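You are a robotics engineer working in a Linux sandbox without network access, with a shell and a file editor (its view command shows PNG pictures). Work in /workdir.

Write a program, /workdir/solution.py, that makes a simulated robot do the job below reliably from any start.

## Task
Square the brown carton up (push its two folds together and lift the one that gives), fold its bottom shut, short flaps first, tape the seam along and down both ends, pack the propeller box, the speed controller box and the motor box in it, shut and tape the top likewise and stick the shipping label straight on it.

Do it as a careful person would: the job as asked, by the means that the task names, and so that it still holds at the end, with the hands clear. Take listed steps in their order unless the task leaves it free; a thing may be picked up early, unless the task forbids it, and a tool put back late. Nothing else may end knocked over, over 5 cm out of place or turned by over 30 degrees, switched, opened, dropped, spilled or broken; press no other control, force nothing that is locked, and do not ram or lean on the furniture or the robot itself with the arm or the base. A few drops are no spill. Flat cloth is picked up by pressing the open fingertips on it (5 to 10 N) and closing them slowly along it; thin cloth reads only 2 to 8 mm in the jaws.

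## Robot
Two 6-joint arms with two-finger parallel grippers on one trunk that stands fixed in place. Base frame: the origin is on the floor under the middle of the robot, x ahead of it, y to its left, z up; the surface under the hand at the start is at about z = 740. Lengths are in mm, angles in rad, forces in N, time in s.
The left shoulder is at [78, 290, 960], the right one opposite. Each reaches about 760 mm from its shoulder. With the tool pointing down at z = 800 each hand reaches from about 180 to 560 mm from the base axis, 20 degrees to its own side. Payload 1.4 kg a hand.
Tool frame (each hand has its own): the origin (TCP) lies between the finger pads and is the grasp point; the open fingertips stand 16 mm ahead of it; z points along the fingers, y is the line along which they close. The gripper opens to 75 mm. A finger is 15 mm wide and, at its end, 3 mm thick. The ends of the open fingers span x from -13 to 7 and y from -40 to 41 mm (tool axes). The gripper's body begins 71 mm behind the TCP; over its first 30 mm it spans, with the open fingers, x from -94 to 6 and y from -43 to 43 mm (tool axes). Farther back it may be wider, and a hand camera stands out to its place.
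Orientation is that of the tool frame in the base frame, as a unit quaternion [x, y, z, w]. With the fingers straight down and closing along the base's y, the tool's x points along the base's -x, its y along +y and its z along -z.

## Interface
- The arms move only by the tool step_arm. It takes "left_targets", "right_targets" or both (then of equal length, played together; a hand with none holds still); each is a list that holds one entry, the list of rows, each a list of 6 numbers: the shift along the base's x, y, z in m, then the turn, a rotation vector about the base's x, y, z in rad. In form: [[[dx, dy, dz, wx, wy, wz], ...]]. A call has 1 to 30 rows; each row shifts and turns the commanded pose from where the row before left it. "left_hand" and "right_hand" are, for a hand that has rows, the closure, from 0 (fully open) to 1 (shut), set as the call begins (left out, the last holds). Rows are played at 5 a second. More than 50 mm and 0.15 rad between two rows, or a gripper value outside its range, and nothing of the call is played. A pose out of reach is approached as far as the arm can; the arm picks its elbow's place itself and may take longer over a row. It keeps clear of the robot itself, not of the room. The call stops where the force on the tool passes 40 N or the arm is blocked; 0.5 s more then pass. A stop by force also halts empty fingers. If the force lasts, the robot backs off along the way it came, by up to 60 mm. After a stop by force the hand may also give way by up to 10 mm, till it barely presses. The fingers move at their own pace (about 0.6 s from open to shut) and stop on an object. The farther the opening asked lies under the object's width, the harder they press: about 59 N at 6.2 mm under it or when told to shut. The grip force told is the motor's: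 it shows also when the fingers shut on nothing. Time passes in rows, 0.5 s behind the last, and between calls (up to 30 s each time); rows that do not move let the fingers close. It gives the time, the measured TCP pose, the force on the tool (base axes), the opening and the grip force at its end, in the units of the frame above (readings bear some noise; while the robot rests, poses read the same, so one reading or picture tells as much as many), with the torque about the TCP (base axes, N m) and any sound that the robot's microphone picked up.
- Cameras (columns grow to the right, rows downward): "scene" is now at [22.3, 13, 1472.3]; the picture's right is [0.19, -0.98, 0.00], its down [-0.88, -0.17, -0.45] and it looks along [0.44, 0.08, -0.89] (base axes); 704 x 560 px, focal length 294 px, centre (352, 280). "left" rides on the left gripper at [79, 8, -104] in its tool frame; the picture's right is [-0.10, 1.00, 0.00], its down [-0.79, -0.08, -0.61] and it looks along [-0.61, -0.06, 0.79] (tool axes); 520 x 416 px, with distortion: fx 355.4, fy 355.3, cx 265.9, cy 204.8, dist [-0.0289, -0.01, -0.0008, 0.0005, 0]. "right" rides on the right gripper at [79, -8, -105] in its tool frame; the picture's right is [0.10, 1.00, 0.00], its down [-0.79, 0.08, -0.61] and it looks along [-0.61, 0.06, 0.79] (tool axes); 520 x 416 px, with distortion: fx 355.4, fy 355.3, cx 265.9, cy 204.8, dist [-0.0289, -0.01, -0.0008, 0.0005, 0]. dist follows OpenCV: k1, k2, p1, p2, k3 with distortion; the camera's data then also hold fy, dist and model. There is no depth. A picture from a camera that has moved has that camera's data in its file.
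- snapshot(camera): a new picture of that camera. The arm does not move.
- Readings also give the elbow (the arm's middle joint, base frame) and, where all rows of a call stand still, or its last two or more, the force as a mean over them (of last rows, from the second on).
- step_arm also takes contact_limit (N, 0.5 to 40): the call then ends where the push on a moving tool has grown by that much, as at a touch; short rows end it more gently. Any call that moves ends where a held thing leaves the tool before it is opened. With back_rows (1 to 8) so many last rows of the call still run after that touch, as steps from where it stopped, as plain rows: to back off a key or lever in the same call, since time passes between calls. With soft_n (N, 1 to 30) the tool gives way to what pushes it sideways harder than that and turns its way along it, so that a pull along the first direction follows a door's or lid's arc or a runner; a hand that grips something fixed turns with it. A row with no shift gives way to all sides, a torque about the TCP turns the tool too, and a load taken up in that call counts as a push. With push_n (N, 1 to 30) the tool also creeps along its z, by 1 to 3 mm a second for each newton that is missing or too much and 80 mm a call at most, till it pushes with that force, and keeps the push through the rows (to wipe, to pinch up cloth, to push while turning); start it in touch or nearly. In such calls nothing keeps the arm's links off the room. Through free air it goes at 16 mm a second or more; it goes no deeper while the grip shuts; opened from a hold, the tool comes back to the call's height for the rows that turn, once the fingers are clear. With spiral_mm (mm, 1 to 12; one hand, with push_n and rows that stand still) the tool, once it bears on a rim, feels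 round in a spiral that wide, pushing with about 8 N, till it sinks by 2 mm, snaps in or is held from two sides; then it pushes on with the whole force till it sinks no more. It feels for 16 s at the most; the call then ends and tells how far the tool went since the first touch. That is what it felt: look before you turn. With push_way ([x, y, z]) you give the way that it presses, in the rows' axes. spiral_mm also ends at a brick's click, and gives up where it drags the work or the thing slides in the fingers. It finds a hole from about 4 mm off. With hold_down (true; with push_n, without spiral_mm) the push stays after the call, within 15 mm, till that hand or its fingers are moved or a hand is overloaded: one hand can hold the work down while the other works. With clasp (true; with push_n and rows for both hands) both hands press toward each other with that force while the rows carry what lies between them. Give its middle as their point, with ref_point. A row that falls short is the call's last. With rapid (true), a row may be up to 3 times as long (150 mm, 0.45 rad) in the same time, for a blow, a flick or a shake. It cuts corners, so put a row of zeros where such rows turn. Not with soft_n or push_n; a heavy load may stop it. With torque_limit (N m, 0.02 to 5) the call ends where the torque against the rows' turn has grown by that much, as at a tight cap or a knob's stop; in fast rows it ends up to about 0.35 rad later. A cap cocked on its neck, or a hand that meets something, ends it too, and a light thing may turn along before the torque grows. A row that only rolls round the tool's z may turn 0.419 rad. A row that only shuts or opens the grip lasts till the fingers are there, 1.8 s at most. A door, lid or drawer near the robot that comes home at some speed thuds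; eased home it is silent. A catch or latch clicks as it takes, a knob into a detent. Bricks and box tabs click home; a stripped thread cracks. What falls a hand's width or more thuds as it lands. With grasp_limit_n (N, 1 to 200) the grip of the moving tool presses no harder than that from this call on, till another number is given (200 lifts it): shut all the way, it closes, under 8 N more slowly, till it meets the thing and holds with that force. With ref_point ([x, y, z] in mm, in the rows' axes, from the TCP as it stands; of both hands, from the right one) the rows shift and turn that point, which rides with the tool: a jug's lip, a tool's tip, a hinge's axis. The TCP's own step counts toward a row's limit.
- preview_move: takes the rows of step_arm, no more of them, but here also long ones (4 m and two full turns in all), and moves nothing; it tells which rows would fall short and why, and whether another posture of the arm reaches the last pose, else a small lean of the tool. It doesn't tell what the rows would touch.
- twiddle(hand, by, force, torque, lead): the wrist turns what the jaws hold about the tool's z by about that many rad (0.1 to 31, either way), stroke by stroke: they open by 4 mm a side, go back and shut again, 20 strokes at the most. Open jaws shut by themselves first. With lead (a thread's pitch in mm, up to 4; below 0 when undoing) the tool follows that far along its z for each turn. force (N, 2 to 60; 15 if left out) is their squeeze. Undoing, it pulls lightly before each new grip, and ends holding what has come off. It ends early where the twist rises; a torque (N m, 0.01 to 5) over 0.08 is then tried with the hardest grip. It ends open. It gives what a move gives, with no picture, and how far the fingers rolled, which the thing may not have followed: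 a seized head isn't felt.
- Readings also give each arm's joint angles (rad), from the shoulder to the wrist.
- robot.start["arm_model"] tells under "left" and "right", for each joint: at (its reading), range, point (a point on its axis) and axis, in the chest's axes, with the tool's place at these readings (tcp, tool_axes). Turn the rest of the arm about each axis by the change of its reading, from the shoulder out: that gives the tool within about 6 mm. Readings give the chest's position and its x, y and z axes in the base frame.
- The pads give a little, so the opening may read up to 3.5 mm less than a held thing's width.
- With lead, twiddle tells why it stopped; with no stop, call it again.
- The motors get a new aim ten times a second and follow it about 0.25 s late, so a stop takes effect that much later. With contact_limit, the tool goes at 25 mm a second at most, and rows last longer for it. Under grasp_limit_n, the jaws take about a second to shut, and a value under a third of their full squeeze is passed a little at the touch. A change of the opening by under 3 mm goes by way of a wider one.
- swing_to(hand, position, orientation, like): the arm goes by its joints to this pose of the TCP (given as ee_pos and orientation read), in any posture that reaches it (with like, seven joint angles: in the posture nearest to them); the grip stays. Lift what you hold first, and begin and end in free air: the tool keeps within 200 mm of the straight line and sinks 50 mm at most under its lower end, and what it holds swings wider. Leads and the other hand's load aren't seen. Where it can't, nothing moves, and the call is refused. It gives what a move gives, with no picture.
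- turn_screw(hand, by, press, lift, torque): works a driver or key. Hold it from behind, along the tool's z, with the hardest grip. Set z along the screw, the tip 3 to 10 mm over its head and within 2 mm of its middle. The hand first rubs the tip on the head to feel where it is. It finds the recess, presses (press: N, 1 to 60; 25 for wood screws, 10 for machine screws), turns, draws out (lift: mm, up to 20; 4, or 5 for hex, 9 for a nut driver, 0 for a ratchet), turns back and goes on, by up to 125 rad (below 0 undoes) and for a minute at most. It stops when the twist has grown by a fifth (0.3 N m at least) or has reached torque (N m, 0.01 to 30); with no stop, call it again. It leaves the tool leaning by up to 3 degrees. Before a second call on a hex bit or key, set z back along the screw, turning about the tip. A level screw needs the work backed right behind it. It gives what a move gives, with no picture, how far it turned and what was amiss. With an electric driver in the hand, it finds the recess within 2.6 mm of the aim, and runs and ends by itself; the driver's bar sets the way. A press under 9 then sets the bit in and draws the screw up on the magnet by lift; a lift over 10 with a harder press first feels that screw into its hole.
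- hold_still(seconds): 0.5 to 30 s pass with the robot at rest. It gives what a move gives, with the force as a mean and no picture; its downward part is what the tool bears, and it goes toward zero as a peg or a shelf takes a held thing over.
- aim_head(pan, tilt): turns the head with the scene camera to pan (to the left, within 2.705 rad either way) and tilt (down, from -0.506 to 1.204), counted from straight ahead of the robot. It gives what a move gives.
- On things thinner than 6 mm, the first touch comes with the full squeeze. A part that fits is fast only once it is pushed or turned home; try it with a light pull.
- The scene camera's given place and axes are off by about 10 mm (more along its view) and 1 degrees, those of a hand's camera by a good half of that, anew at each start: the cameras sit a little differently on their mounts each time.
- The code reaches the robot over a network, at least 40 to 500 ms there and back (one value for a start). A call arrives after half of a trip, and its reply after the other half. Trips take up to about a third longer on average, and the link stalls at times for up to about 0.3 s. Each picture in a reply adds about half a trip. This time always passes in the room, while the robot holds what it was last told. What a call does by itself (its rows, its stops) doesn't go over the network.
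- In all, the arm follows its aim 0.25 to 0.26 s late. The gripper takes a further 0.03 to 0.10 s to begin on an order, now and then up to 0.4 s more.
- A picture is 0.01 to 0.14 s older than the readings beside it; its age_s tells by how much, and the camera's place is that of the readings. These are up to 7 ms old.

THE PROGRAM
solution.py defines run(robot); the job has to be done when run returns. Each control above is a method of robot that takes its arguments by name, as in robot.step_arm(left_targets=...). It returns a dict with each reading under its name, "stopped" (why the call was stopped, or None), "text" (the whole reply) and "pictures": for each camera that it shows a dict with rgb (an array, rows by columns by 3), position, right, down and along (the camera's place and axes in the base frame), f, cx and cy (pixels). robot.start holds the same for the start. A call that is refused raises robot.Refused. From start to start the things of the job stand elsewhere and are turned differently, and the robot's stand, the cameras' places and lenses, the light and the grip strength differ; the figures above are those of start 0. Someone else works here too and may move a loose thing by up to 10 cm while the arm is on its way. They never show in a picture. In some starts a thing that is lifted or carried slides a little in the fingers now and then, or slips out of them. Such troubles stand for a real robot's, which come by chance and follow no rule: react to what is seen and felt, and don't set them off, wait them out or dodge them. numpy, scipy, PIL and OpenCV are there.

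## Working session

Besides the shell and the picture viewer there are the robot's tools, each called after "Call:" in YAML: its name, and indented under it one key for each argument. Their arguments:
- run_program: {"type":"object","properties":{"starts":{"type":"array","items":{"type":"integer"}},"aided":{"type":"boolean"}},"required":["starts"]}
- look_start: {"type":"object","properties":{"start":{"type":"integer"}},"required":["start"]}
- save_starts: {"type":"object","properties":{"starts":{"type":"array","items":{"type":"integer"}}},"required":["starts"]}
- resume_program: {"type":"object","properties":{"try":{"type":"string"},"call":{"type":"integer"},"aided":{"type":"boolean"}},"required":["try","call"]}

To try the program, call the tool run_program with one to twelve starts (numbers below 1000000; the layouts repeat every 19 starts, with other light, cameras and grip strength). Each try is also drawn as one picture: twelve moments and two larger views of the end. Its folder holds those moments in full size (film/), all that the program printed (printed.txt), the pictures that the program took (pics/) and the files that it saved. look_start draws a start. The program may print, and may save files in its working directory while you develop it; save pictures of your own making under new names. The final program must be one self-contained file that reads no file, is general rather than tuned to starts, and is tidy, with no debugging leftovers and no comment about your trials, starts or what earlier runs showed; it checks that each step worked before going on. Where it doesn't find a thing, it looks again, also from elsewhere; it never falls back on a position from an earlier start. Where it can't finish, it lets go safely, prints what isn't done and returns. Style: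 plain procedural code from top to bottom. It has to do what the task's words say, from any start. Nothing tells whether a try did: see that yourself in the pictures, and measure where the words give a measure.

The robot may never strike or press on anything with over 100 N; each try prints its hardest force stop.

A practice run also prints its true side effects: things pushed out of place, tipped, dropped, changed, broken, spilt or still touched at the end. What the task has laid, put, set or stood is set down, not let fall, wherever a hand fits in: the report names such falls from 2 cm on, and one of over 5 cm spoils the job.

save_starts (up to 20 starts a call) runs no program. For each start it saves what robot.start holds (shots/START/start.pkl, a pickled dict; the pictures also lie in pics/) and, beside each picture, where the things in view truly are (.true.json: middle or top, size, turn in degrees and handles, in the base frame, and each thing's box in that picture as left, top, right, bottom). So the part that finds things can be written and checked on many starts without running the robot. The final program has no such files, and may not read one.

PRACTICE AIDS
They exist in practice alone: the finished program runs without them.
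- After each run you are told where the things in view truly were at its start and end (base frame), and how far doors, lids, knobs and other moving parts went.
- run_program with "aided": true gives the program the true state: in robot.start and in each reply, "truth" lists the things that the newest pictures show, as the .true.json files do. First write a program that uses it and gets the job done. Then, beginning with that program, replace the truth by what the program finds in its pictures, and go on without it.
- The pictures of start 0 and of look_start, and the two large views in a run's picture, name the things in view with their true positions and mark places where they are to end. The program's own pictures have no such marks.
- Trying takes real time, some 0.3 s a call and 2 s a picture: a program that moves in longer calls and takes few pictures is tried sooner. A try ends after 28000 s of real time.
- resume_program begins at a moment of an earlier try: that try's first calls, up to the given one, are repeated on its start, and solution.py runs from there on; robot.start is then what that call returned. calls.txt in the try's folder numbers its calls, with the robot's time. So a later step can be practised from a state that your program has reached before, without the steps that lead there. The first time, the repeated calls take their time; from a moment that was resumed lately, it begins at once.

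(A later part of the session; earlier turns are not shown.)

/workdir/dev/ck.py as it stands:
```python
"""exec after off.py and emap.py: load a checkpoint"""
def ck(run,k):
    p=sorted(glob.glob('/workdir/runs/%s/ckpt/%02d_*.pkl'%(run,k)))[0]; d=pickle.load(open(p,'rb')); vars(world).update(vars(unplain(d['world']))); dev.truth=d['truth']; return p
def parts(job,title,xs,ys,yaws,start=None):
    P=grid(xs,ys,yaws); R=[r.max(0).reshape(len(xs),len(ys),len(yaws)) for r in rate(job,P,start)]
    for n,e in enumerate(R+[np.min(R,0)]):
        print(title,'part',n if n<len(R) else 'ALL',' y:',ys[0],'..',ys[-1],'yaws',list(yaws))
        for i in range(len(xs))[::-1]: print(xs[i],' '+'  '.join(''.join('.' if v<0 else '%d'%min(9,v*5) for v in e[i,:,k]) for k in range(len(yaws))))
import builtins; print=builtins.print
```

```bash
cd /workdir && cat src/h_planning.py src/i_handling.py
```

```text
# ------------------------------------------------------------------ planning
#
# A pose is a dict with a goal for one hand or both, given about a thing's place. It may also hold
# the 'body' that the hands move, its 'walls' that have to stay clear of the wrist or 'clear of' some
# room, the 'share' of the way to that place at which it is taken, and an 'offset' from that place.
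# A job is a list of parts; each part is a dict of the styles it can be done in, with their poses.
# Ease is 1 where there is fair room for the joints and round the arms, and 0 where there is none.

# The places of the carton at which the arms may be able to do each of its jobs.
SQUARING_PLACES = grid(range(335, 471, 15), range(-335, -154, 20), range(-20, 5, 6))
TURNING_PLACES = grid(range(375, 481, 15), range(-255, -79, 25), range(-26, -1, 6))
FOLDING_PLACES = grid(range(335, 426, 15), range(-250, -89, 20), range(-10, 7, 4))
BENDING_PLACES = grid(range(335, 426, 15), range(-310, -89, 20), range(-10, 15, 4))
PACKING_PLACES = grid(range(350, 411, 15), range(-250, -169, 20), range(-10, 7, 4))
TAPING_PLACES = grid(range(395, 471, 15), range(-250, -89, 20), range(32, 53, 4))
LABELLING_PLACES = grid(range(370, 471, 20), range(-290, -89, 25), range(4, 53, 8))


def body_of(solids):
    """Boxes as a cloud of small spheres."""
    edges = solids[:, [4, 2, 1]] - solids[:, :1]
    points = (solids[:, :1] + grid(np.linspace(0, 1, 5), (0, 1), (0, 1)) @ edges).reshape(-1, 3)
    return np.c_[points, np.zeros(len(points))]


def carton_body(carton, shift=ZERO):
    return body_of(carton_slabs(carton._replace(place=ZERO)) + shift)[::2]


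def stance(pose, places):
    """For each place, the ease of a pose for the arms alone, and all that it fills as spheres."""
    easy, arms, aimed = np.full(len(places), 2.0), [], []
    for hand in HANDS:
        if hand in pose:
            goal = placed(pose[hand], places)
            q, margin = solve(hand, goal)
            aims = q + outer_torques(chain(hand, q), goal) / STIFFNESS
            arms.append(arm_spheres(hand, q, goal.jaws, goal.cargo))
            aimed.append(arm_spheres(hand, aims - world.arms[hand].errors[:6], goal.jaws))
            easy = np.min([easy, margin / 0.12, (joint_margin(aims) + 0.04) / 0.12,
                           clearance(aimed[-1], GUARDED) / 14], 0)
    if 'walls' in pose:
        outside = arms[0][:, -20:] if arms else pose['clear of'] + np.zeros((len(places), 1, 4))
        outside = np.dstack([from_place(outside[..., :3], places[:, None]), outside[..., 3]])
        easy = np.minimum(easy, gaps(outside, pose['walls']).min(-1) / 10 + 0.2)
    if len(arms) == 2:
        easy = np.minimum(easy, np.minimum(sphere_gap(*arms), sphere_gap(*aimed)) / 20)
    if 'body' in pose:
        arms.append(np.insert(at_place(pose['body'][:, :3], places[:, None]), 3, 0, axis=-1))
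    return easy, np.concatenate(arms, -2)


def on_the_way(pose, places, start):
    places = places if start is None else start + pose.get('share', 1) * (places - start)
    return places + apply(Rz(places[:, 2]), pose.get('offset', ZERO))


def ease(poses, places, solids, movable=(), start=None, slack=0):
    """The ease of going through some poses, for each place. Movable things only lessen it."""
    easy = np.full(len(places), 2.0)
    for pose in poses:
        live = np.flatnonzero(easy > 0)
        if len(live):
            own, spheres = stance(pose, on_the_way(pose, places[live], start))
            easy[live] = np.minimum(easy[live], own)
            live, spheres = live[own > 0], spheres[own > 0]
        if len(live):
            easy[live] = np.minimum(easy[live], (gaps(spheres, solids).min(-1) + slack) / 20)
            if len(movable):
                easy[live] = np.minimum(easy[live], np.maximum(gaps(spheres, movable).min(-1) / 15, 0.9))
    return easy


def rate(job, places, start=None):
    """The ease of each part of a job on the carton, by style and place."""
    solids = obstacles('carton', *loose_things())
    movable = np.array([solid for name in loose_things() for solid in solids_of(name, world.places[name])])
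    return [np.array([ease(poses, places, solids, movable, start) for poses in part.values()])
            for part in job]


def job_ease(job, places, start=None):
    return np.min([ratings.max(0) for ratings in rate(job, places, start)], 0)


def choose(places, easy):
    """The place that is easiest along with those round it, as the carton may land off; and its ease."""
    nearness = np.exp(-(((places[:, None] - places) / [22, 28, 7]) ** 2).sum(-1))
    easy = np.clip(easy, 0, 1)
    best = (easy + 2 * nearness @ easy / nearness.sum(1).max()).argmax()
    return places[best], easy[best]


def room_of(poses, place, start=None):
    return np.vstack([stance(pose, on_the_way(pose, place[None], start))[1][0] for pose in poses])


def best_styles(job, place, start=None):
    """The style in which each part of a job is best done at a place, and the room that it takes."""
    styles = [list(part)[np.minimum(ratings, 1.05).argmax()]
              for part, ratings in zip(job, rate(job, place[None], start))]
    return styles, np.vstack([room_of(part[style], place, start) for part, style in zip(job, styles)])


# ------------------------------------------------------------------ picking and putting

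GUN_GRASPS = ((0, 0), (15, 0), (30, 0), (45, 0), (0, 180), (15, 180))   # pitch and roll


def gun_grasp(pitch, roll, lean=0):
    """The open fingers astride the handle, as near to the roll as their backs allow."""
    p = np.array([-38 if roll else -54, -16.5, GUN_HEIGHT + 2])
    return Goal(p, tool(0, pitch, lean, roll), jaws=48.0)


def box_grasp(name, yaw, pitch, ahead=0, depth=18):
    """The open fingers astride a box, with the camera toward yaw and the tips so far ahead."""
    width, height = BOXES[name][1:]
    return Goal(Rz(yaw) @ [ahead, 0, TABLE + height - depth], tool(yaw, pitch, 0, 180), TIP,
                min(width + 20, 75.0), squeeze=BOX_SQUEEZE)


def holding(name, grasp):
    """A grasp, in the thing's own frame, shut on that thing."""
    tcp = grasp.p - grasp.R @ grasp.point
    if name in BOXES:
        spheres = body_of(solids_of(name, ZERO))
        width, mass, middle = BOXES[name][1], BOX_MASS, spheres[:, :3].mean(0)
    else:
        spheres = GUN_SPHERES + [0, 0, GUN_HEIGHT, 0]
        width, mass, middle = GUN_HANDLE, GUN_MASS, GUN_MIDDLE + GUN_HEIGHT * UP
    spheres = np.c_[(spheres[:, :3] - tcp) @ grasp.R, spheres[:, 3]]
    return grasp._replace(jaws=0.0, cargo=Cargo(name, width, mass, (middle - tcp) @ grasp.R, spheres))


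def box_yaws(name):
    return range(0, 360, 90 if BOXES[name][0] == BOXES[name][1] else 180)


def grasp_ease(name, hand, grasp, places):
    """The ease of taking a thing from some places or of putting it there; less where that has failed."""
    lifted = shifted(holding(name, grasp), 60 * UP, jaws=grasp.jaws)
    poses = [{hand: goal} for goal in (grasp, backed(grasp, 75), lifted)]
    easy, goals = ease(poses, places, obstacles(name), slack=4), placed(grasp, places)
    for failed in world.arms[hand].failed:
        alike = (norm(goals.p - failed.p, axis=1) < 25) & (norm(goals.R - failed.R, axis=(1, 2)) < 0.5)
        easy[alike] = 0.35 * np.minimum(easy[alike], 1)
    return easy


def holds(hand, cargo):
    return abs(opening(hand) + 1.5 - cargo.width) < 4.5


def check_hold(hand):
    cargo = world.arms[hand].goal.cargo
    if not holds(hand, cargo):
        raise Trouble('the %s is not in the hand' % cargo.name)


def come_over(name, hand, grasp):
    """Bring the open hand over a thing, following it if it has been moved; gives its place."""
    period = np.array([2000, 2000, 360 // len(box_yaws(name)) if name in BOXES else 360])
    for _ in range(3):
        place = world.places[name]
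        travel(rest=3, **{hand: backed(placed(grasp, place), 75)})
        seen = find(take(hand), name, place, least=0.3)
        if seen is None:
            break
        seen = place + wrap(seen - place, period)
        if not has_moved(seen, place):
            return seen if name in BOXES else place
        world.places[name] = seen
        if grasp_ease(name, hand, grasp, seen[None])[0] < 0.2:
            break
    raise Trouble('the %s is not where it was seen' % name)


def pick(name, hand, grasp):
    arm = world.arms[hand]
    arm.failed.append(placed(grasp, world.places[name]))   # until it has worked
    place = come_over(name, hand, grasp)
    world.homes.setdefault(name, place)
    goal = placed(grasp, place)
    move(rest=2, **{hand: goal})
    settle(hand)
    if norm(measured(hand).p - goal.p) > 6:
        raise Trouble('the fingers do not get round the ' + name)
    grip(hand, 0.0, grasp.squeeze)
    held = placed(holding(name, grasp), place)
    if not holds(hand, held.cargo):
        grip(hand, grasp.jaws)
        raise Trouble('the fingers have missed the ' + name)
    arm.taken = grasp, world.places.pop(name)
    move(**{hand: [held, shifted(held, 60 * UP)]})
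    check_hold(hand)
    arm.failed.pop()


def let_go(hand, goal, jaws):
    """Lower the cargo the last bit to a goal, until it rests, and open the fingers."""
    move(rest=2, **{hand: shifted(goal, 8 * UP)})
    settle(hand, within=3)
    check_hold(hand)
    move(step=4, **{hand: shifted(goal, force=-UP)})
    move(rest=2, **{hand: goal._replace(cargo=NOTHING)})
    grip(hand, jaws, goal.squeeze)


def put(name, hand, grasp, place):
    arm, goal = world.arms[hand], placed(holding(name, grasp), place)
    arm.failed.append(goal)
    travel(**{hand: shifted(goal, 60 * UP)})
    let_go(hand, goal, grasp.jaws)
    world.places[name] = place
    move(step=15, **{hand: backed(arm.goal, 75)})
    arm.failed.pop()


def spots_for(name):
    """The free places on the table that a thing could be put in."""
    if name in BOXES:
        spots = grid(range(220, 600, 25), range(-300, 300, 25), range(-180, 180, 20))
    else:
        spots = grid(range(300, 600, 25), range(-720, -400, 25), range(-30, 91, 10))
    points = at_place(body_of(solids_of(name, ZERO))[:, :3], spots[:, None])
    spheres = np.insert(points, 3, 0, axis=-1)
    low, high = points.min(1), points.max(1)
    free = (low[:, 0] > world.front) & (high[:, 1] < 310) & (low[:, 1] > world.right)
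    return spots[free][gaps(spheres[free], obstacles(name)).min(-1) > 25]


def grasps_for(name):
    """The ways to hold a thing. A box is held close to an end only when all else has failed."""
    if name not in BOXES:
        return [gun_grasp(pitch, roll) for pitch, roll in GUN_GRASPS]
    half = BOXES[name][0] / 2
    behind, before = (8 - half, half - 8) if world.last_resort else (max(20 - half, -35), half - 20)
    return [box_grasp(name, yaw, pitch, ahead) for ahead in sorted(range(60, -61, -15), key=abs)
            for yaw in box_yaws(name) for pitch in (0, -15, 15, -30, 30)
            if behind < ahead < before and (pitch < 30 or half + ahead < 58)]   # the hand clears its rear


def relocate(name, spots, worth, least=0.2):
    """Move a thing to one of some spots: one that is easy and worth much, and near if possible."""
    seek(name)
    place, best = world.places[name], (0,)
    good = np.flatnonzero(worth > 0)
    good = good[np.argsort(norm(spots[good] - place, axis=1) / 2000 - worth[good])[:400]]
    spots, worth = spots[good], worth[good] * (1 - norm(spots[good] - place, axis=1) / 3000)
    for hand in HANDS:
        for grasp in grasps_for(name):
            first = grasp_ease(name, hand, grasp, place[None])[0]
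            if first > least and len(spots) and min(first, 1.2) * 0.9 * worth.max() > best[0]:
                last = grasp_ease(name, hand, grasp, spots)
                score = min(first, 1.2) * np.minimum(last - least, 0.9) * worth
                if score.max() > best[0]:
                    best = score.max(), hand, grasp, spots[score.argmax()]
    if not best[0]:
        return False
    hand, grasp, spot = best[1:]
    pick(name, hand, grasp)
    put(name, hand, grasp, spot)
    return True


def drag_gun():
    """Slide the gun toward the robot by its handle, where the hand cannot get at it to lift it."""
    name, ways = 'tape gun', []
    place, others = world.places[name], obstacles(name)
    for lean in (-20, 20, -35, 35):
        for goal in (placed(gun_grasp(pitch, roll, lean), place) for pitch, roll in GUN_GRASPS):
            for turn in (0, -40, 40):
                by = 75 * Rz(turn) @ unit((SHOULDER['right'] - goal.p) * [1, 1, 0])
                way = [backed(goal, 60), goal, shifted(goal, by), backed(shifted(goal, by), 60)]
                easy = ease([{'right': goal} for goal in way], ZERO[None], others, slack=4)[0]
                room = gaps(body_of(solids_of(name, place + by)), others).min()
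                ways.append((min(easy, room / 15, 0.8) - abs(turn) / 1000, way, by))
    easy, way, by = max(ways, key=lambda found: found[0])
    if easy <= 0:
        raise Trouble('the tape gun is out of reach')
    world.homes.setdefault(name, place)
    travel(right=way[0])
    move(rest=2, right=way[1])
    grip('right', 0.0, 9)
    move(step=6, rest=2, right=way[2]._replace(jaws=0.0, squeeze=9, force=4 * unit(by)))
    adopt('right')
    world.places[name] = place + (world.arms['right'].goal.p - way[1].p) * [1, 1, 0]
    grip('right', way[1].jaws)
    move(right=backed(world.arms['right'].goal, 60))


def out_of(room, name, spots):
    """For each spot, 1 if a thing there is well out of some room, down to 0 if it is in the way."""
    low = room[room[:, 2] - room[:, 3] < TABLE + 90]
    distances = np.array([gaps(low, solids_of(name, spot)).min(initial=200) for spot in spots])
    return np.clip((distances - 18) / 25, 0, 1)


def put_aside(name, room):
    """Move a thing out of some room; the gun best goes where it is easily taken up for taping."""
    spots = spots_for(name)
    worth = out_of(room, name, spots) * (0.3 + 0.7 * out_of(world.room, name, spots))
    if name not in BOXES:
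        stretch = norm((placed(TAPING_GRASP, spots).p - SHOULDER['right'])[:, :2], axis=1)
        worth *= np.interp(stretch, (480, 550), (1, 0.5))
        worth *= np.clip(grasp_ease(name, 'right', TAPING_GRASP, spots) - 0.55, 0.04, 0.6)
    return relocate(name, spots, worth)


def apart(room, name):
    return gaps(room, solids_of(name, world.places[name])).min()


def make_room(room):
    """Put aside a thing that lies in some room, or one that hems it in; tell whether one was moved."""
    blocking = [name for name in loose_things() if apart(room, name) < 12]
    if any(put_aside(name, room) for name in blocking):
        return True
    for name in blocking:
        if apart(room, name) < 0:
            around = body_of(solids_of(name, world.places[name])) + [0, 0, 0, 60]
            if any(put_aside(other, np.vstack([room, around])) for other in loose_things()
                   if other != name and apart(around, other) < 12):
                return True
            raise Trouble('the %s is in the way' % name)
    return False


def put_down(hand):
    """Put what a hand holds where it was taken from or, if that is too hard, on a free spot near by."""
    name, (grasp, taken) = world.arms[hand].goal.cargo.name, world.arms[hand].taken
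    spots = np.vstack([taken, spots_for(name)])
    easy = np.minimum(grasp_ease(name, hand, grasp, spots), 1) - norm(spots - taken, axis=1) / 2000
    put(name, hand, grasp, taken if easy[0] > 0.2 else spots[easy.argmax()])


def withdraw():
    """Let go of the work, draw the hands back, and put down what they hold."""
    for hand in HANDS:
        adopt(hand)
        goal = world.arms[hand].goal
        if goal.cargo.mass and not holds(hand, goal.cargo):   # a slip is no fault of the hand's pose
            world.places[goal.cargo.name], world.arms[hand].failed = np.r_[goal.p[:2], 0], []
            goal = goal._replace(cargo=NOTHING)
        if not goal.cargo.name:
            move(rest=4, **{hand: goal._replace(jaws=np.clip(opening(hand) + 10, 26, 75))})
        goal = world.arms[hand].goal
        ways = [backed(goal, back, up) for back, up in ((50, 20), (25, 50), (0, 50), (20, 0), (0, 0))]
        move(**{hand: next(way for way in ways if solve(hand, way)[1] > 0 or way is ways[-1])})
    park()
    for hand in HANDS:
        renew_aim(hand)
    for hand in HANDS:
        if world.arms[hand].goal.cargo.mass:
            put_down(hand)
            park()
```

```bash
cd /workdir && cat src/j_carton.py src/z_run.py
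```

```text
# ------------------------------------------------------------------ moving the carton

# For a quarter turn the hands tilt the carton in the air, set its edge down and let it roll on.
LIFT, TILT_IN_AIR, LAST_TILT = 22, 60, 80
GRIP_OFFSET = {FLAT: (-12, 0, 18), INVERTED: (-25, 0, 10), LYING: (-22, 0, 18), UPRIGHT: (0, 0, 20)}


def work(*poses, **options):
    """Move the hands through poses that are given about the carton's place."""
    move(**options, **{hand: [placed(pose[hand], pose.get('place', world.carton.place)) for pose in poses]
                       for hand in HANDS if hand in poses[0]})


def approach(pose):
    """Travel to a pose close to the carton, and check that the carton is still there."""
    travel(**{hand: placed(pose[hand], world.carton.place) for hand in HANDS if hand in pose})
    make_sure_of_carton()


def hovering(pose, back, up=0):
    return {key: backed(value, back, up) if key in HANDS else value for key, value in pose.items()}


def lag(hand):
    """By how much a hand falls short of its goal, about the carton's place."""
    return Rz(-world.carton.place[2]) @ (world.arms[hand].goal.p - measured(hand).p)


def is_lifted(carton, turn):
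    """The carton is lifted to turn it, and when it stands as an open tube, which sliding would skew."""
    return turn or (carton.turns % 2 and carton.flaps[:4].max() < 60)


def rolling_shift(carton, tilt):
    """How far behind its place a tilted carton has to be to roll down into that place."""
    slabs, landing = carton_slabs(carton._replace(place=ZERO)), max(tilt, TILT_IN_AIR)
    shift = (slabs[:4, :, 2].mean() - TABLE) * (sin(landing) - 1) - slabs[..., 0].max() * cos(landing)
    return shift * min(tilt / TILT_IN_AIR, 1) * AHEAD


def sliding_goal(hand, carton, pitch, lean, out):
    """Shut fingertips against a fold of the flat carton, or against an end wall of the square one."""
    R = tool(0, pitch, SIDE[hand] * lean)
    if carton.wall < 60:
        reach = LENGTH / 2 + WIDTH / 2 * cos(carton.wall)
        risen = hand == 'right' and carton.wall > 7
        height = TABLE + tip_depth(R, UP) + risen * WIDTH * sin(carton.wall - 2)
    else:
        reach = LENGTH / 2 + CARD
        height = carton_slabs(carton)[:4, :, 2].mean() + (15 if carton.turns == UPRIGHT else 0)
    return Goal(height * UP - (reach + tip_depth(R, LEFT) + out) * SIDE[hand] * LEFT, R, TIP)


def lifting_goal(hand, carton, pitch, lean, out, tilt):
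    """Open fingertips against an end wall of the tilted carton."""
    walls = carton_slabs(carton._replace(place=ZERO, turns=carton.turns + tilt / 90))[:4]
    p = walls.mean((0, 1)) + Ry(tilt) @ GRIP_OFFSET[carton.turns] + rolling_shift(carton, tilt)
    R = tool(0, pitch - min(tilt, TILT_IN_AIR), SIDE[hand] * lean, SIDE[hand] * 90)
    return Goal(p - (LENGTH / 2 + CARD + out) * SIDE[hand] * LEFT, R, HEEL, 52.0)


def clasp_goal(hand, carton, style, tilt=0, out=0, up=0, squeeze=0, down=0):
    lifted, pitch, lean = style
    if lifted:
        goal = lifting_goal(hand, carton, pitch, lean, out, tilt)
    else:
        goal = sliding_goal(hand, carton, pitch, lean, out)
    return shifted(goal, up * UP, force=squeeze * SIDE[hand] * LEFT - down * UP)


def standing_off(carton):
    return {'out': 12, 'up': 40} if carton.wall < 60 else {'out': 26, 'up': 15}


def carrying(carton, turn=0):
    """The job of taking the carton between both hands to a place, maybe with a quarter turn."""
    lift = LIFT * is_lifted(carton, turn)
    if turn:
        pitches, leans = (46, 52, 40, 58, 34, 64, 28, 70, 22, 78), [50]
    elif carton.wall < 60:   # fingertips that point the way they go dig into the table
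        pitches, leans = (0, 12) if carton.place[0] < 420 else (0, 12, 25, 40), (0, 15, -15)
    elif lift:
        pitches, leans = (30, 15, 45, 0, 60), [50]
    else:
        pitches, leans = (15, 30, 45, 0), (35, 50)
    styles = [(lift, pitch, lean) for lean in leans for pitch in pitches]
    stages = [(0, 0, 0), (1, turn * LAST_TILT, 0)] + [(share, turn * share * TILT_IN_AIR, lift)
                                                      for share in (1, 0.5, 0)[:2 + bool(lift)]]

    def poses(hand, style):
        return ([{hand: clasp_goal(hand, carton, style, tilt, up=up, squeeze=4), 'share': share}
                 for share, tilt, up in stages]
                + [{hand: clasp_goal(hand, carton, style, tilt, **standing_off(carton)), 'share': share}
                   for share, tilt, up in stages[:2]])
    body = [{'body': carton_body(carton._replace(turns=carton.turns + tilt / 90),
                                 rolling_shift(carton, tilt) + up * UP), 'share': share}
            for share, tilt, up in [(1, 90 * turn, 0), (1, turn * TILT_IN_AIR, 0)] + stages[3:]]
    return [{style: poses(hand, style) for style in styles} for hand in HANDS] + [{None: body}]


def turning(carton):
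    return carrying(carton, 1)


def plan_carry(job, places, turn=0):
    """The carton as it will stand at the best of some places for a job, and the ease of that place."""
    carton = world.carton
    after = carton._replace(turns=(carton.turns + turn) % 4)
    easy = job_ease(job(after), places) * (places[:, 0] > min(world.front, 285) + 45 + 35 * (after.turns % 2))
    good = easy > 0
    if good.any():
        getting_there = job_ease(carrying(carton, turn), places[good], carton.place)
        easy[good] = np.minimum(easy[good], getting_there + 0.1)
    place, easy = choose(places, easy)
    return after._replace(place=place), easy


def clear_way(job, places, turn):
    """Choose where to take the carton and clear the way; gives it as it will stand, and the styles."""
    for _ in range(6):
        carton = world.carton
        after, easy = plan_carry(job, places, turn)
        if easy < 0.15:
            after, easy = plan_carry(carrying, TURNING_PLACES if turn else (places + carton.place) / 2, turn)
        if easy < 0.15:
            break
        styles, room = best_styles(carrying(carton, turn), after.place, carton.place)
        if not make_room(np.vstack([room, best_styles(job(after), after.place)[1]])):
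            return after, styles
        survey()
    raise Trouble('there is no place for the carton')


def catch_up():
    """Aim beyond by as much as the drag of the carton has held the hands back."""
    R, sideways = Rz(world.carton.place[2]), (lag('left') + lag('right'))[1] / 2
    short = {hand: R @ [lag(hand)[0], sideways, 0] for hand in HANDS}
    if 5 < max(norm(by) for by in short.values()) < 45:
        move(step=5, rest=2, **{hand: shifted(world.arms[hand].goal, short[hand]) for hand in HANDS})


def carry(job, places, turn=0):
    """Take the carton, with a quarter turn or none, to a place that is cleared for a job."""
    after, styles = clear_way(job, places, turn)
    carton, tilt = world.carton, turn * LAST_TILT

    def pose(share, *args, **options):
        both = {hand: clasp_goal(hand, carton, style, *args, **options) for hand, style in zip(HANDS, styles)}
        return {**both, 'place': carton.place + share * (after.place - carton.place)}

    # The fingertips bear lightly on the table beside the flat carton, lest they ride over it.
    lift, bearing = LIFT * is_lifted(carton, turn), 1.0 * (carton.wall < 7)
    squeeze = 5 if lift else 3 if carton.wall < 60 else 4.5
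    approach(pose(0, **standing_off(carton)))
    work(pose(0, out=10, up=6 * bearing), rest=2)
    settle(*HANDS, within=3)
    if bearing:
        work(pose(0, out=10, down=bearing), step=3, rest=2)
    work(pose(0, squeeze=1, down=bearing), step=4, rest=2)
    work(pose(0, squeeze=squeeze, down=bearing), rest=2)
    if abs(lag('left')[1] - lag('right')[1]) > 20:
        raise Trouble('the hands do not hold the carton')
    world.maybe = [after]
    held = {'up': lift, 'squeeze': squeeze, 'down': -0.5 if lift else bearing}
    work(*[pose(share, turn * share * TILT_IN_AIR, **held) for share in np.linspace(0, 1, 10)],
         step=10, turn=3.5, rest=2)
    world.carton, world.maybe = after, [carton]
    if lift:
        work(pose(1, turn * TILT_IN_AIR, squeeze=squeeze), step=5, rest=2)
    else:
        catch_up()
    if turn:
        work(*[pose(1, angle, squeeze=3, down=1) for angle in np.linspace(TILT_IN_AIR, tilt, 4)],
             step=5, rest=2)
    work(pose(1, tilt), pose(1, tilt, out=10, up=6 * bearing), step=5)
    work(pose(1, tilt, **standing_off(carton)))
    world.maybe = []
    park()
    world.maybe = [carton]
    survey()


def stands_well(job, places, moves):
    """Whether the carton is well enough placed for a job; less is asked after each move."""
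    easy = job_ease(job(world.carton), world.carton.place[None])[0]
    return easy > 0.8 or easy > max(0.1, plan_carry(job, places)[1] - 0.25 - 0.2 * moves)


def arrange(job, places):
    """Bring the carton to where a job can be done and clear the way; gives the styles to do it in."""
    moves = 0
    for _ in range(8):
        if stands_well(job, places, moves):
            styles, room = best_styles(job(world.carton), world.carton.place)
            if not make_room(room):
                return styles
            survey()
        elif moves < 4:
            carry(job, places)
            moves += 1
    raise Trouble('there is no place for the carton')


def turn_to(turns, job, places):
    """Roll the carton away from the robot by quarter turns, to end at a place for a job."""
    for _ in range(6):
        if world.carton.turns == turns:
            return
        aim = (job, places) if (world.carton.turns + 1) % 4 == turns else (turning, TURNING_PLACES)
        if plan_carry(*aim, 1)[1] < 0.5:
            arrange(turning, TURNING_PLACES)
        carry(*aim, 1)
    raise Trouble('the carton does not stand as it should')


# ------------------------------------------------------------------ squaring

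def fold_pose(carton, yaws, wall, push=0, down=(0, 0), out=0):
    """The left hand as a stop at the left fold, and the right one at the fold that rises."""
    left = np.array([0, LENGTH / 2 + WIDTH / 2 * cos(carton.wall), TABLE + CARD])
    right = left - (LENGTH + WIDTH * cos(wall)) * LEFT + WIDTH * sin(wall) * UP
    force = push * unit(left - right)
    return {'left': Goal(left + (4 + out) * LEFT - CARD * UP, tool(yaws[0], 0, -48), np.array([-3.0, 3, 16]),
                         0.0, -force[1] * LEFT - down[0] * UP),
            'right': Goal(right - out * LEFT, tool(yaws[1], 0, 45), np.array([-3.0, 6, 16]),
                          6.0, force - down[1] * UP),
            'body': carton_body(carton._replace(wall=wall), (left + right) / 2 * LEFT)}


def squaring(carton):
    def poses(key, yaw):
        way = [fold_pose(carton, (yaw, yaw), wall, push, (4, 0))
               for wall, push in ((2, 10), (60, 6), (110, 5))]
        way.append(hovering(fold_pose(carton, (yaw, yaw), 2, out=8), 0, 25))
        way.append(hovering(way[0], 60) if key == 'left' else fold_pose(carton, (yaw, yaw), 135, down=(0, 5)))
        return [{key: pose[key]} for pose in way]
    offset = WIDTH / 2 * cos(carton.wall) * LEFT
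    return ([{yaw: poses(key, yaw) for yaw in yaws}
             for key, yaws in (('left', (15, 0, 28, 42)), ('right', (0, -12, -22)), ('body', (0,)))]
            + [{style: [{**pose, 'offset': offset} for pose in poses] for style, poses in part.items()}
               for part in carrying(carton._replace(wall=90.0))])


def square_up():
    """Push the folds together, lift the right one and bend it well past square, as it springs back."""
    if world.carton.wall > 78:
        return
    yaws = arrange(squaring, SQUARING_PLACES)
    carton = world.carton

    def pose(*args, **options):
        return fold_pose(carton, yaws, *args, **options)

    def shape(wall):
        shift = WIDTH / 2 * (cos(carton.wall) - cos(wall)) * LEFT
        return carton._replace(place=carton.place + Rz(carton.place[2]) @ shift, wall=wall)

    def press(walls, forces):
        work(*[{'right': pose(wall, down=(0, force))['right'], 'place': carton.place}
               for wall, force in zip(walls, forces)], rest=2)

    def unyielded():
        """How much farther apart the hands are than their goals."""
        return (norm(measured('left').p - measured('right').p)
                - norm(world.arms['left'].goal.p - world.arms['right'].goal.p))

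    flat = carton.wall < 7
    wall = 2 if flat else carton.wall
    approach(hovering(pose(wall, out=8), 0, 25))
    work(pose(wall, out=8), step=5, rest=2)
    settle(*HANDS, within=3)
    # The leaning fingertips bear down before they push, or they would rise over the folds.
    work(pose(wall, 0, (2.5, flat), out=8), rest=2)
    work(pose(wall, 1, (3.5, 1.5 * flat)), pose(wall, 3.5, (4.5, 2.5 * flat)), step=3, rest=3)
    work(pose(wall, 7, (5, 2 * flat)), rest=2)
    world.maybe = [shape(wall) for wall in range(15, 100, 15)]
    if wall < 22:   # the card stays straight up to a certain push, and then gives all at once
        at_first = unyielded()
        work(pose(max(wall, 9), 9, (5, 0)), pose(max(wall, 16), 11, (5, 0)), step=4)
        for push in np.arange(11, 17, 1.4):
            work(pose(26, push, (push / 2.2, 0)), step=4, rest=3)
            if unyielded() < at_first + 3:
                break
        else:
            work(pose(wall, 3, (4, 1)), step=6)
            raise Trouble('the fold does not give')
    for wall, push in ((34, 8.5), (45, 6.5), (60, 6), (75, 5.5), (90, 5), (110, 5)):
        if wall > carton.wall:
            if abs(lag('left')[1] - lag('right')[1]) > 30 or abs(lag('right')[2]) > 25:
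                raise Trouble('a hand has slipped off its fold')
            work(pose(wall, push, (4, 0)), step=6, rest=2)

    work(pose(114, 1, (2, 6)), step=8)
    work({'left': pose(114)['left']}, {'left': backed(pose(114)['left'], 60)})
    world.carton, world.maybe = shape(114), []
    park(left=5)
    world.maybe = [shape(wall) for wall in (60, 75, 90)]
    press(range(120, 139, 6), (6, 5.5, 5, 4.5))
    wait(5)   # a crease sets the better the longer it is held
    press(range(130, 76, -9), (3.5, 4, 4, 4, 3, 3))
    press([80], [0])
    move(right=backed(world.arms['right'].goal, 15, 15))
    world.carton = shape(88)
    survey()
    if world.carton.wall <= 78:
        raise Trouble('the carton has sprung back')


# ------------------------------------------------------------------ folding the flaps

def upper_flaps(carton):
    """Which flaps are the upper ones: the two short ones by hand, and the near and the far long one."""
    if carton.turns == INVERTED:
        return {'left': 3, 'right': 1}, (0, 2)
    return {'left': 7, 'right': 5}, (6, 4)


def on_flap(carton, index, angle, radius):
    """The middle of a flap, so far from its hinge, and the direction in which it shuts."""
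    flap = carton_slabs(with_flaps(carton, [index], angle)._replace(place=ZERO))[4 + index]
    return (flap[0] + flap[5]) / 2 + radius * unit(flap[2] - flap[0]), unit(flap[0] - flap[1])


def short_flap_goal(hand, carton, pitch, angle, push=1, out=0):
    p, shutting = on_flap(carton, upper_flaps(carton)[0][hand], angle, 59)
    R = tool(0, pitch, SIDE[hand] * 31, SIDE[hand] * 90)
    return Goal(p - (CARD / 2 + tip_depth(R, shutting) + out) * shutting, R, TIP, 0.0,
                push * np.interp(angle, (0, 18, 110, 138), (0.5, 5, 5, 3)) * shutting)


def short_folding(carton):
    def pose(pitch, angle, **options):
        return {hand: short_flap_goal(hand, carton, pitch, angle, **options) for hand in HANDS}
    return [{pitch: [pose(pitch, 138), pose(pitch, 80), pose(pitch, 0), pose(pitch, 0, push=0, out=25),
                     {'body': carton_body(carton)}] for pitch in (4, -6)}]


def fold_short_flaps():
    """Push both short flaps in at once, well past shut."""
    pitch = arrange(short_folding, FOLDING_PLACES)[0]
    carton, flaps = world.carton, list(upper_flaps(world.carton)[0].values())

    def pose(angle, **options):
        return {hand: short_flap_goal(hand, carton, pitch, angle, **options) for hand in HANDS}

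    approach(pose(0, push=0, out=25))
    work(pose(0, push=0, out=10), rest=2)
    settle(*HANDS, within=3)
    world.maybe = [with_flaps(carton, flaps, angle) for angle in (0, 40, 80)]
    for angles in np.array_split(np.arange(-2, 139, 10), 3):
        work(*[pose(angle) for angle in angles], step=6, rest=2)
    wait(22)
    behind = max(norm(lag(hand)) for hand in HANDS)
    work(*[pose(angle, push=0) for angle in range(126, 65, -12)])
    work(pose(66, push=0, out=25))
    if behind > 20:
        raise Trouble('a short flap has not given way')
    world.carton, world.maybe = with_flaps(carton, flaps, 86), [carton]
    survey()
    if world.carton.flaps[flaps].min() <= 62:
        raise Trouble('the short flaps do not stay down')


def pinch_pose(carton, index, angle, bearing=0, jaws=0.0):
    """The left fingers, which come along a long flap from its end and lean with it."""
    p = on_flap(carton, index, angle, 50)[0]
    down = bearing * (7.2 if carton.turns == INVERTED else 5.5)   # the empty carton tips more easily
    return {'left': Goal(p + 92 * LEFT, tool(0, angle * np.sign(p[0]), -76, -90), ZERO, jaws, -down * UP)}


def standing_flaps(carton):
    """The long flaps that are not yet bent far enough for one hand to press both down."""
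    return [index for index in upper_flaps(carton)[1] if carton.flaps[index] < 31]


def long_folding(carton):
    poses = [{'body': carton_body(carton)}]
    for index in standing_flaps(carton):
        poses += [pinch_pose(carton, index, 72, 1), pinch_pose(carton, index, 0, 1),
                  hovering(pinch_pose(carton, index, 0, jaws=34.0), 65),
                  hovering(pinch_pose(carton, index, 44, jaws=24.0), 65)]
    return [{None: poses}]


def bend_long_flaps():
    """Pinch each long flap and bend it in."""
    for index in standing_flaps(world.carton):
        arrange(long_folding, BENDING_PLACES)
        carton, first = world.carton, max(world.carton.flaps[index], 0)

        def pose(*args, **options):
            return pinch_pose(carton, index, *args, **options)

        approach(hovering(pose(first, jaws=34.0), 65))
        work(pose(first, jaws=34.0), rest=2)
        grip('left', 0.0)
        world.maybe = [with_flaps(carton, [index], 39)]
        work(pose(first, 1))
        for angles in np.split(np.linspace(first, 72, 13)[1:], 6):
            work(*[pose(angle, 1) for angle in angles], turn=2.3)
            if norm(lag('left')) > 18:
                raise Trouble('a long flap does not give way')
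        wait(4)
        work(pose(62, 0.8), pose(52, 0.4), pose(44, 0.1), turn=3.5)
        grip('left', 24.0)
        work(hovering(pose(44, jaws=24.0), 65))
        world.carton, world.maybe = world.maybe[0], [carton]
        survey()
        if index in standing_flaps(world.carton):
            raise Trouble('a long flap does not stay bent')


# ------------------------------------------------------------------ the job

def plan_room():
    """The room that all the jobs on the carton take, each at its best place."""
    tubes = [Carton(ZERO, turns, 90.0, np.repeat([90.0 * (turns > INVERTED), 0], 4)) for turns in range(4)]
    jobs = [(squaring(world.carton), SQUARING_PLACES)]
    jobs += [(turning(tube), TURNING_PLACES) for tube in tubes[:3]]
    for tube in tubes[INVERTED], tubes[UPRIGHT]:
        sliding = carrying(with_flaps(tube, range(4), 90))
        jobs += [(taping(tube) + sliding, TAPING_PLACES),
                 (short_folding(tube) + long_folding(tube) + sliding, FOLDING_PLACES)]
    places = [choose(places, job_ease(job, places))[0] for job, places in jobs]
    rooms = [best_styles(job, place)[1] for (job, _), place in zip(jobs, places)]
    rooms.append(best_styles(carrying(world.carton), places[0], world.carton.place)[1])
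    rooms.append(body_of(carton_slabs(tubes[UPRIGHT]._replace(place=places[-1]))) + [0, 0, 0, 65])
    return np.vstack(rooms)


def clear_table():
    """Put aside what lies in the room that the job takes."""
    world.room = plan_room()
    for name in loose_things():
        if apart(world.room, name) < 12:
            put_aside(name, world.room)
    survey()


def invert():
    turn_to(INVERTED, lambda carton: short_folding(carton) + long_folding(carton), FOLDING_PLACES)


def set_upright():
    turn_to(UPRIGHT, lambda carton: packing(carton) + short_folding(carton), FOLDING_PLACES)


def put_gun_back():
    """Lay the gun where it was found; if no one grasp does that, by way of another spot."""
    name, home = 'tape gun', world.homes['tape gun']
    if gaps(body_of(carton_slabs(world.carton)), solids_of(name, home)).min() < 25:
        carry(carrying, TURNING_PLACES + 40 * LEFT)
    slack = grid((0, -16, 16), (0, -16, 16), (0, -12, 12))
    for tries in range(6):
        seek(name)
        off = world.places[name] - home
        if max(norm(off[:2]) / 12, abs(wrap(off[2])) / 7) < (3 if tries else 1):
            return
        if not relocate(name, home + slack, 0.3 ** (slack != 0).sum(1)):
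            spots = spots_for(name)
            eases = [grasp_ease(name, 'right', grasp, spots) for grasp in grasps_for(name)
                     if grasp_ease(name, 'right', grasp, home + slack).max() > 0.2]
            if not eases or not relocate(name, spots, np.clip(np.max(eases, 0) - 0.3, 0, 0.6)):
                drag_gun()
    raise Trouble('the tape gun is not back in its place')


STEPS = (('find the things', take_stock),
         ('make room', clear_table),
         ('square the carton up', square_up),
         ('stand it on its head', invert),
         ('fold the short bottom flaps', fold_short_flaps),
         ('fold the long bottom flaps', bend_long_flaps),
         ('tape the bottom', tape_seam),
         ('turn it upright', set_upright),
         ('pack the boxes', pack),
         ('fold the short top flaps', fold_short_flaps),
         ('fold the long top flaps', bend_long_flaps),
         ('tape the top', tape_seam),
         ('take the label', take_label),
         ('lay the label on the top', lay_label),
         ('press the label down', press_label),
         ('put the tape gun back', put_gun_back))


def attempt(name, step):
    """Do a step; after a trouble, draw back, look again and go on from what is seen."""
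    for tries in range(9):
        world.last_resort = tries >= 3
        if tries % 3 == 0:   # a pose that has failed may be the only one
            for arm in world.arms.values():
                arm.failed = []
        try:
            if tries:
                withdraw()
                if step not in (take_stock, withdraw):
                    survey()
            step()
            return True
        except (Trouble, world.robot.Refused) as trouble:
            print('%s: %s' % (name, trouble))
        except (ValueError, IndexError, cv2.error) as error:
            print('%s: what is seen makes no sense (%s)' % (name, error))
    return False


def start(robot):
    world.places, world.homes, world.carton, world.maybe = {}, {}, None, []
    world.head_errors, world.packed, world.taped, world.label_grasp = np.zeros(6), [], set(), None
    start_arms(robot)


def run(robot):
    start(robot)
    for k, (name, step) in enumerate(STEPS):
        if not attempt(name, step):
            print('Not done: ' + ', '.join(name for name, _ in STEPS[k:]))
            break
    if not attempt('draw the hands back', withdraw):
        print('Not done: draw the hands back')
```

```bash
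cd /workdir && cat dev/at.py; sed -n 1,200p runs/064_start124/out.txt | cut -c1-220 | tail -90
```

```text
"""state at a call of a run: world from the last view before it, joints from the log"""
exec(open('/workdir/dev/off.py').read()); exec(open('/workdir/dev/emap.py').read()); exec(open('/workdir/dev/ck.py').read())
_logs={}
def at(run,n):
    L=_logs.setdefault(run,None) or {e[0]:e for e in pickle.load(open('/workdir/runs/%s/log.pkl'%run,'rb'))}; _logs[run]=L
    p=[p for p in views(run) if int(os.path.basename(p)[:4])<=n][-1]; d=pickle.load(open(p,'rb')); vars(world).update(vars(unplain(d['world']))); world.reply=L[n][3]; vars(world).setdefault('last_resort',False); vars(world).setdefault('random', np.random.default_rng(0)); [vars(a).setdefault('failed', []) for a in world.arms.values()]; return L[n]
def near(run,n,h,k=4,carton=None,cargo=NOTHING):
    e=at(run,n); q=readings(h); S=arm_spheres(h,q,opening(h),cargo); o=[]
    so=[(nm,solids_of(nm,p)) for nm,p in world.places.items()]+[('fix%d'%i,f[None]) for i,f in enumerate(FIXTURES)]+[('table',TABLE_TOP)]+[('slab%d'%i,s[None]) for i,s in enumerate(carton_slabs(carton or world.carton))]
    for nm,s in so:
        g=gaps(S[4:-3],s); o.append((round(g.min()),nm,int(g.argmin())+4))
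    print(run,n,h,'q',q.round(2).tolist(),'margin %.2f'%joint_margin(q),sorted(o)[:k+3],'self %.0f'%sphere_gap(S[:-20],S[-6:]))
 106  224 pick r [ 406. -586.  771.] e [ 1.3 -1.9  0.9] [-0.2 -0.2 -0.3] F [-0.1  0.2 -0. ] w22
 107  227 pick r [ 406. -586.  831.] e [ 1.2 -1.8  5.4] [-0.4 -0.6 -0.3] F [ 0.5 -0.  -1.9] w22
      PLACE tape gun right ease 1.30 [ 525. -570.   30.]
 107  >> put tape gun right [ 525. -570.   30.]
 108  229 put r [ 486. -611.  831.] e [-1.2  0.4 -2.2] [ 0.1  0.2 -0. ] F [-0.1  0.1  0.5] w22
 109  231 let_go r [ 486. -611.  779.] e [-2.1  1.6 -3.3] [0.3 0.3 0.2] F [-0.   0.   0.6] w22
 110  232 settle r [ 486. -611.  779.] e [-0.7  0.3 -2. ] [0.1 0.1 0.3] F [ 0.1 -0.   0.3] w22
 111  234 let_go r [ 486. -611.  771.] e [-0.4  0.6  0.9] [0.1 0.  0.3] F [ 0.3 -0.2 -1.4] w22
 112  235 let_go r [ 486. -611.  771.] e [0.6 1.7 1.3] [ 0.5 -0.3  0.4] F [ 0.3 -0.3 -0.8] w22
 113  237 let_go r [ 486. -611.  771.] e [ 0.6 -0.1  0.8] [-0.  -0.2  0.3] F [ 0.1 -0.1 -0.3] w48
 114  239 put r [ 454. -630.  836.] e [0.3 1.  0.2] [ 0.1 -0.2 -0.2] F [-0.3  0.   0.1] w48
      << relocate True
      << put_aside True
 115  242 park r [ 294. -435. 1000.] e [-2.3 -0.3 -1.5] [ 0.1  0.3 -0.2] F [0.4 0.6 0.7] w48
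 116    FIND scene propeller box [415.2 118.8 179.8] q 0.88 err [10.2 -6.2 -0.2]
 116    SEEN T0 [ 346.6 -286.4   -7.6] wall 2 flaps [ 1 -1  1  0  0  0  0  0] q 0.591960381766364
        TRUE T0 [ 337.6 -285.4   -7.3] wall 2 flaps [ 0 -1  0  0  0  0  0  0] known 10111110 res 1.0 err [ 9.  -1.  -0.3]
CHECKPOINT step 2 call 117
STEP 2 square the carton up cpu 51
 117  >> arrange squaring
      ease max 0.27 at [ 346.6 -286.4   -7.6], n>0.7: 0 of 1
      ease max 1.25 at [ 335. -335.   -8.], n>0.7: 12 of 500
      ease max 1.25 at [ 335. -315.   -2.], n>0.7: 44 of 49
 117  >> carry squaring
      ease max 1.25 at [ 335. -335.   -8.], n>0.7: 12 of 500
      ease max 1.25 at [ 335. -315.   -2.], n>0.7: 44 of 49
 118  258 approach r [ 321. -475.  780.] e [-0.8 -0.5 -0.4] [-0.3  0.1 -0. ] F [-0.   0.1  0.4] w0
 118  258 approach l [372. -98. 782.] e [-4.1  1.7 -3.7] [ 0.4  0.3 -0.3] F [0.2 0.6 1.4] w0
 120  260 work l [ 371. -100.  748.] e [-1.8  1.8 -2.8] [ 0.3  0.1 -0.1] F [-0.1  0.3  0.9] w0
 120  260 work r [ 322. -473.  746.] e [-2.8 -1.  -0.6] [-0.3  0.1 -0. ] F [0.4 0.6 0.9] w0
 121  262 settle l [ 371. -100.  748.] e [-2.5  1.8 -3. ] [ 0.5  0.4 -0.1] F [0.2 0.1 0.8] w0
 121  262 settle r [ 322. -473.  746.] e [-2.2  1.7 -1. ] [0.6 0.3 0.1] F [0.4 0.  0.8] w0
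 122  263 settle l [ 371. -100.  748.] e [ 2.2 -0.4  1.2] [ 0.  -0.2  0.2] F [-0.1 -0.3 -0.4] w0
 123  264 work l [ 371. -100.  742.] e [ 2.9 -0.9  1.5] [-0.  -0.4  0.2] F [-0.1 -0.3 -1.3] w0
 123  264 work r [ 322. -473.  740.] e [-1.2  1.6 -1.9] [0.8 0.3 0.1] F [ 0.4 -0.1  0.1] w0
 124  266 work l [ 370. -110.  742.] e [ 0.3 -1.1 -1.2] [-0.1 -0.2 -0.1] F [-0.2 -0.5 -0.1] w0
 124  266 work r [ 323. -463.  740.] e [ 0.2  0.4 -2.3] [ 0.1  0.3 -0.2] F [0.2 0.8 0.1] w0
 125  267 work l [ 370. -110.  742.] e [-1.1 -0.7 -1.7] [ 0.2 -0.1 -0.1] F [-0.2 -2.4  0.1] w0
 125  267 work r [ 323. -463.  740.] e [ 0.1  0.1 -1.8] [-0.1  0.3 -0.1] F [ 0.3  2.7 -0.3] w0
 126  270 work l [ 356. -157.  742.] e [ 4.1 12.6 -2.7] [ 2.1 -0.1  0.2] F [-0.8 -5.1 -2.1] w0
 126  270 work r [ 344. -513.  740.] e [-2.9 13.9 -1.6] [ 2.9  0.8 -0. ] F [-0.1  0.6 -1.1] w0
 127  272 catch_up l [ 352. -170.  742.] e [ 4.4 12.7 -1.7] [ 2.1 -0.4  0.3] F [-0.8 -4.9 -2. ] w0
 127  272 catch_up r [ 347. -526.  740.] e [-3.4 14.  -1.7] [2.9 0.7 0.1] F [-0.1  0.8 -0.9] w0
 128  274 work l [ 357. -147.  748.] e [ 3.1 -0.9  2. ] [-0.1 -0.5  0.3] F [-0.2 -0.1 -0.3] w0
 128  274 work r [ 343. -523.  746.] e [-0.8  2.2 -0.5] [0.3 0.5 0.1] F [-0.1 -0.6 -0.3] w0
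 129  276 work l [ 357. -145.  782.] e [ 1.9 -1.1  4.1] [-0.5 -0.2  0.4] F [-0.1 -0.3 -1.1] w0
 129  276 work r [ 343. -525.  780.] e [ 0.5  2.3 -1.5] [0.1 0.2 0.2] F [-0.4 -0.7  0.1] w0
 130  279 park l [ 329.  324. 1000.] e [-4.6  1.5 -0.1] [0.3 0.3 0.1] F [ 0.4 -0.7 -0.2] w0
 130  279 park r [ 294. -435. 1000.] e [-1.3 -0.2  0.3] [ 0.   0.2 -0.5] F [ 0.3  0.2 -0.4] w0
 131    FIND scene propeller box [415.2 118.8 179.8] q 0.88 err [10.2 -6.2 -0.2]
 131    SEEN T0 [ 349.  -331.9   -2.6] wall 2 flaps [ 2 -1  1  0  0  1 -1  0] q 0.5762712488480863
        TRUE T0 [ 340.6 -331.4   -2.4] wall 2 flaps [ 0 -1  0  0  0  0  0  0] known 10111111 res 1.5 err [ 8.5 -0.4 -0.2]
      ease max 1.00 at [ 349.  -331.9   -2.6], n>0.7: 1 of 1
      << arrange [28, -22, 0, (0, 15, 35), (0, 15, 35), None]
 132  286 approach r [ 341. -515.  773.] e [-0.9  3.5 -4. ] [ 0.5  0.3 -0.1] F [-0.3 -0.6  1. ] w6
 132  286 approach l [ 357. -145.  765.] e [-1.4  2.5 -4.5] [ 0.2  0.1 -0. ] F [-0.2  0.1  0.1] w0
 134  289 work l [ 357. -145.  740.] e [-2.7  1.9 -2.9] [ 0.1  0.3 -0. ] F [-0.   0.3  0. ] w0
 134  289 work r [ 341. -515.  748.] e [ 1.6 -0.4  0.4] [-0.4 -0.4 -0.2] F [-0.5  0.   0.3] w6
 135  290 settle l [ 357. -145.  740.] e [ 0.1 -1.7  0.8] [-0.3  0.  -0.1] F [0.  0.3 0.1] w0
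 136  291 work l [ 357. -145.  740.] e [-1.5  0.1 -1.5] [ 0.4  0.5 -0.2] F [ 0.3 -0.3 -2.3] w0
 136  291 work r [ 341. -515.  748.] e [ 1.1  0.9 -1.9] [ 0.  -0.3 -0.1] F [-0.5 -0.1 -0.5] w6
 137  294 work l [ 357. -153.  740.] e [ 0.6  4.8 -2.5] [0.9 1.  0.3] F [ 0.6 -6.7 -6.4] w0
 137  294 work r [ 341. -507.  748.] e [-0.1  0.7 -2.2] [-0.1 -0.1  0. ] F [-0.1  3.4 -1.9] w6
 138  295 work l [ 357. -153.  740.] e [ 0.3  4.1 -3. ] [0.8 0.8 0.3] F [ 0.2 -9.3 -6.3] w0
 138  295 work r [ 341. -507.  748.] e [-0.1  0.6 -3.7] [-0.5  0.   0.2] F [-0.1  6.5 -0.8] w6
 139  298 work l [ 357. -153.  740.] e [-0.1  2.7 -4.1] [0.8 0.8 0.3] F [ -0.3 -11.9  -5.1] w0
 139  298 work r [ 341. -501.  782.] e [-1.1 -3.5 -7.3] [-1.6 -0.3  0.5] F [ 0.4 11.3  0.3] w5
 140  301 work l [ 357. -153.  740.] e [ 0.2  2.3 -3.7] [0.8 0.8 0.3] F [ -0.3 -11.7  -5.1] w0
 140  301 work r [ 342. -493.  805.] e [-2.3 -0.6 -0.9] [-0.4  0.3  0.3] F [ 0.9 11.  -1.9] w6
 141  302 work l [ 357. -153.  740.] e [ 0.3  1.8 -3.2] [0.6 0.7 0.2] F [-0.2 -9.2 -4.1] w0
 141  302 work r [ 342. -483.  822.] e [-2.6  1.9  2.6] [ 0.4  0.6 -0.2] F [ 0.9  8.4 -2.6] w6
 142  304 work l [ 357. -153.  740.] e [ 1.   1.7 -2.7] [0.6 0.6 0.2] F [-0.1 -7.4 -4.4] w0
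 142  304 work r [ 343. -466.  843.] e [-2.1  4.   3.8] [ 1.1  0.4 -0.3] F [ 0.6  6.1 -2.8] w6
 143  307 work l [ 357. -153.  740.] e [ 1.4  1.6 -2.5] [0.5 0.5 0.2] F [-0.1 -6.6 -4.3] w0
 143  307 work r [ 344. -437.  865.] e [-2.9  9.9  4.2] [ 2.9  1.1 -0.4] F [ 0.3  4.2 -3.2] w6
 144  309 work l [ 357. -153.  740.] e [ 1.4  1.3 -2.1] [0.5 0.5 0.2] F [-0.1 -5.9 -4.3] w0
 144  309 work r [ 346. -403.  879.] e [-3.5 11.5  2.1] [ 2.6  1.1 -0.5] F [-0.5  2.6 -2.1] w6
 145  312 work l [ 357. -153.  740.] e [ 1.5  1.5 -3. ] [0.5 0.5 0.2] F [-0.2 -5.  -4.1] w0
 145  312 work r [ 347. -367.  884.] e [-5.2  8.3 -0.7] [1.8 1.7 0.1] F [ 0.2  1.8 -1.7] w6
 146  315 work l [ 357. -153.  740.] e [ 1.8  1.  -1.8] [0.4 0.4 0.2] F [-0.1 -4.9 -4.3] w0
 146  315 work r [ 350. -319.  875.] e [-2.2  2.8 -3. ] [0.3 0.1 0.2] F [-0.5  2.9 -2. ] w6
 147  316 work l [ 357. -153.  740.] e [ 3.   1.5 -1.7] [0.4 0.3 0.4] F [-0.  -2.2 -2.6] w0
 147  316 work r [ 350. -310.  871.] e [-0.5 -3.3 -1.4] [-0.6  0.5 -0.4] F [ 0.7  2.3 -7.3] w6
 148  319 work l [ 338. -113.  780.] e [ 1.  -2.6  1.6] [-0.5 -0.2  0.3] F [-0.5  1.7  1. ] w0
 149  323 park l [ 329.  324. 1000.] e [-0.6  0.7 -3.1] [-0.3  0.5  0.3] F [-0.1 -0.8  1.7] w0
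 150  326 work r [ 352. -263.  837.] e [-1.6 -6.4  6.8] [ 0.7  1.  -1.7] F [  3.9   8.  -12.1] w6
 152  336 work r [ 347. -379.  883.] e [ -2.  -5. -10.] [-2.3  0.6  1.1] F [ 0.1 -0.8  0.7] w6
 153  337 work r [ 346. -391.  881.] e [-3.5 -0.4 -2.7] [-0.8  0.8  0.7] F [ 0.7 -0.7  1.5] w6
 154  338 square_up r [ 342. -401.  907.] e [-1.8 -0.1 -0.1] [-0.5  0.6  0.1] F [ 0.3 -0.5  0.7] w6
 155  341 park r [ 294. -435. 1000.] e [-0.8  0.8  1.6] [-0.2 -0.1 -0.2] F [ 0.1 -0.4 -1. ] w6
```

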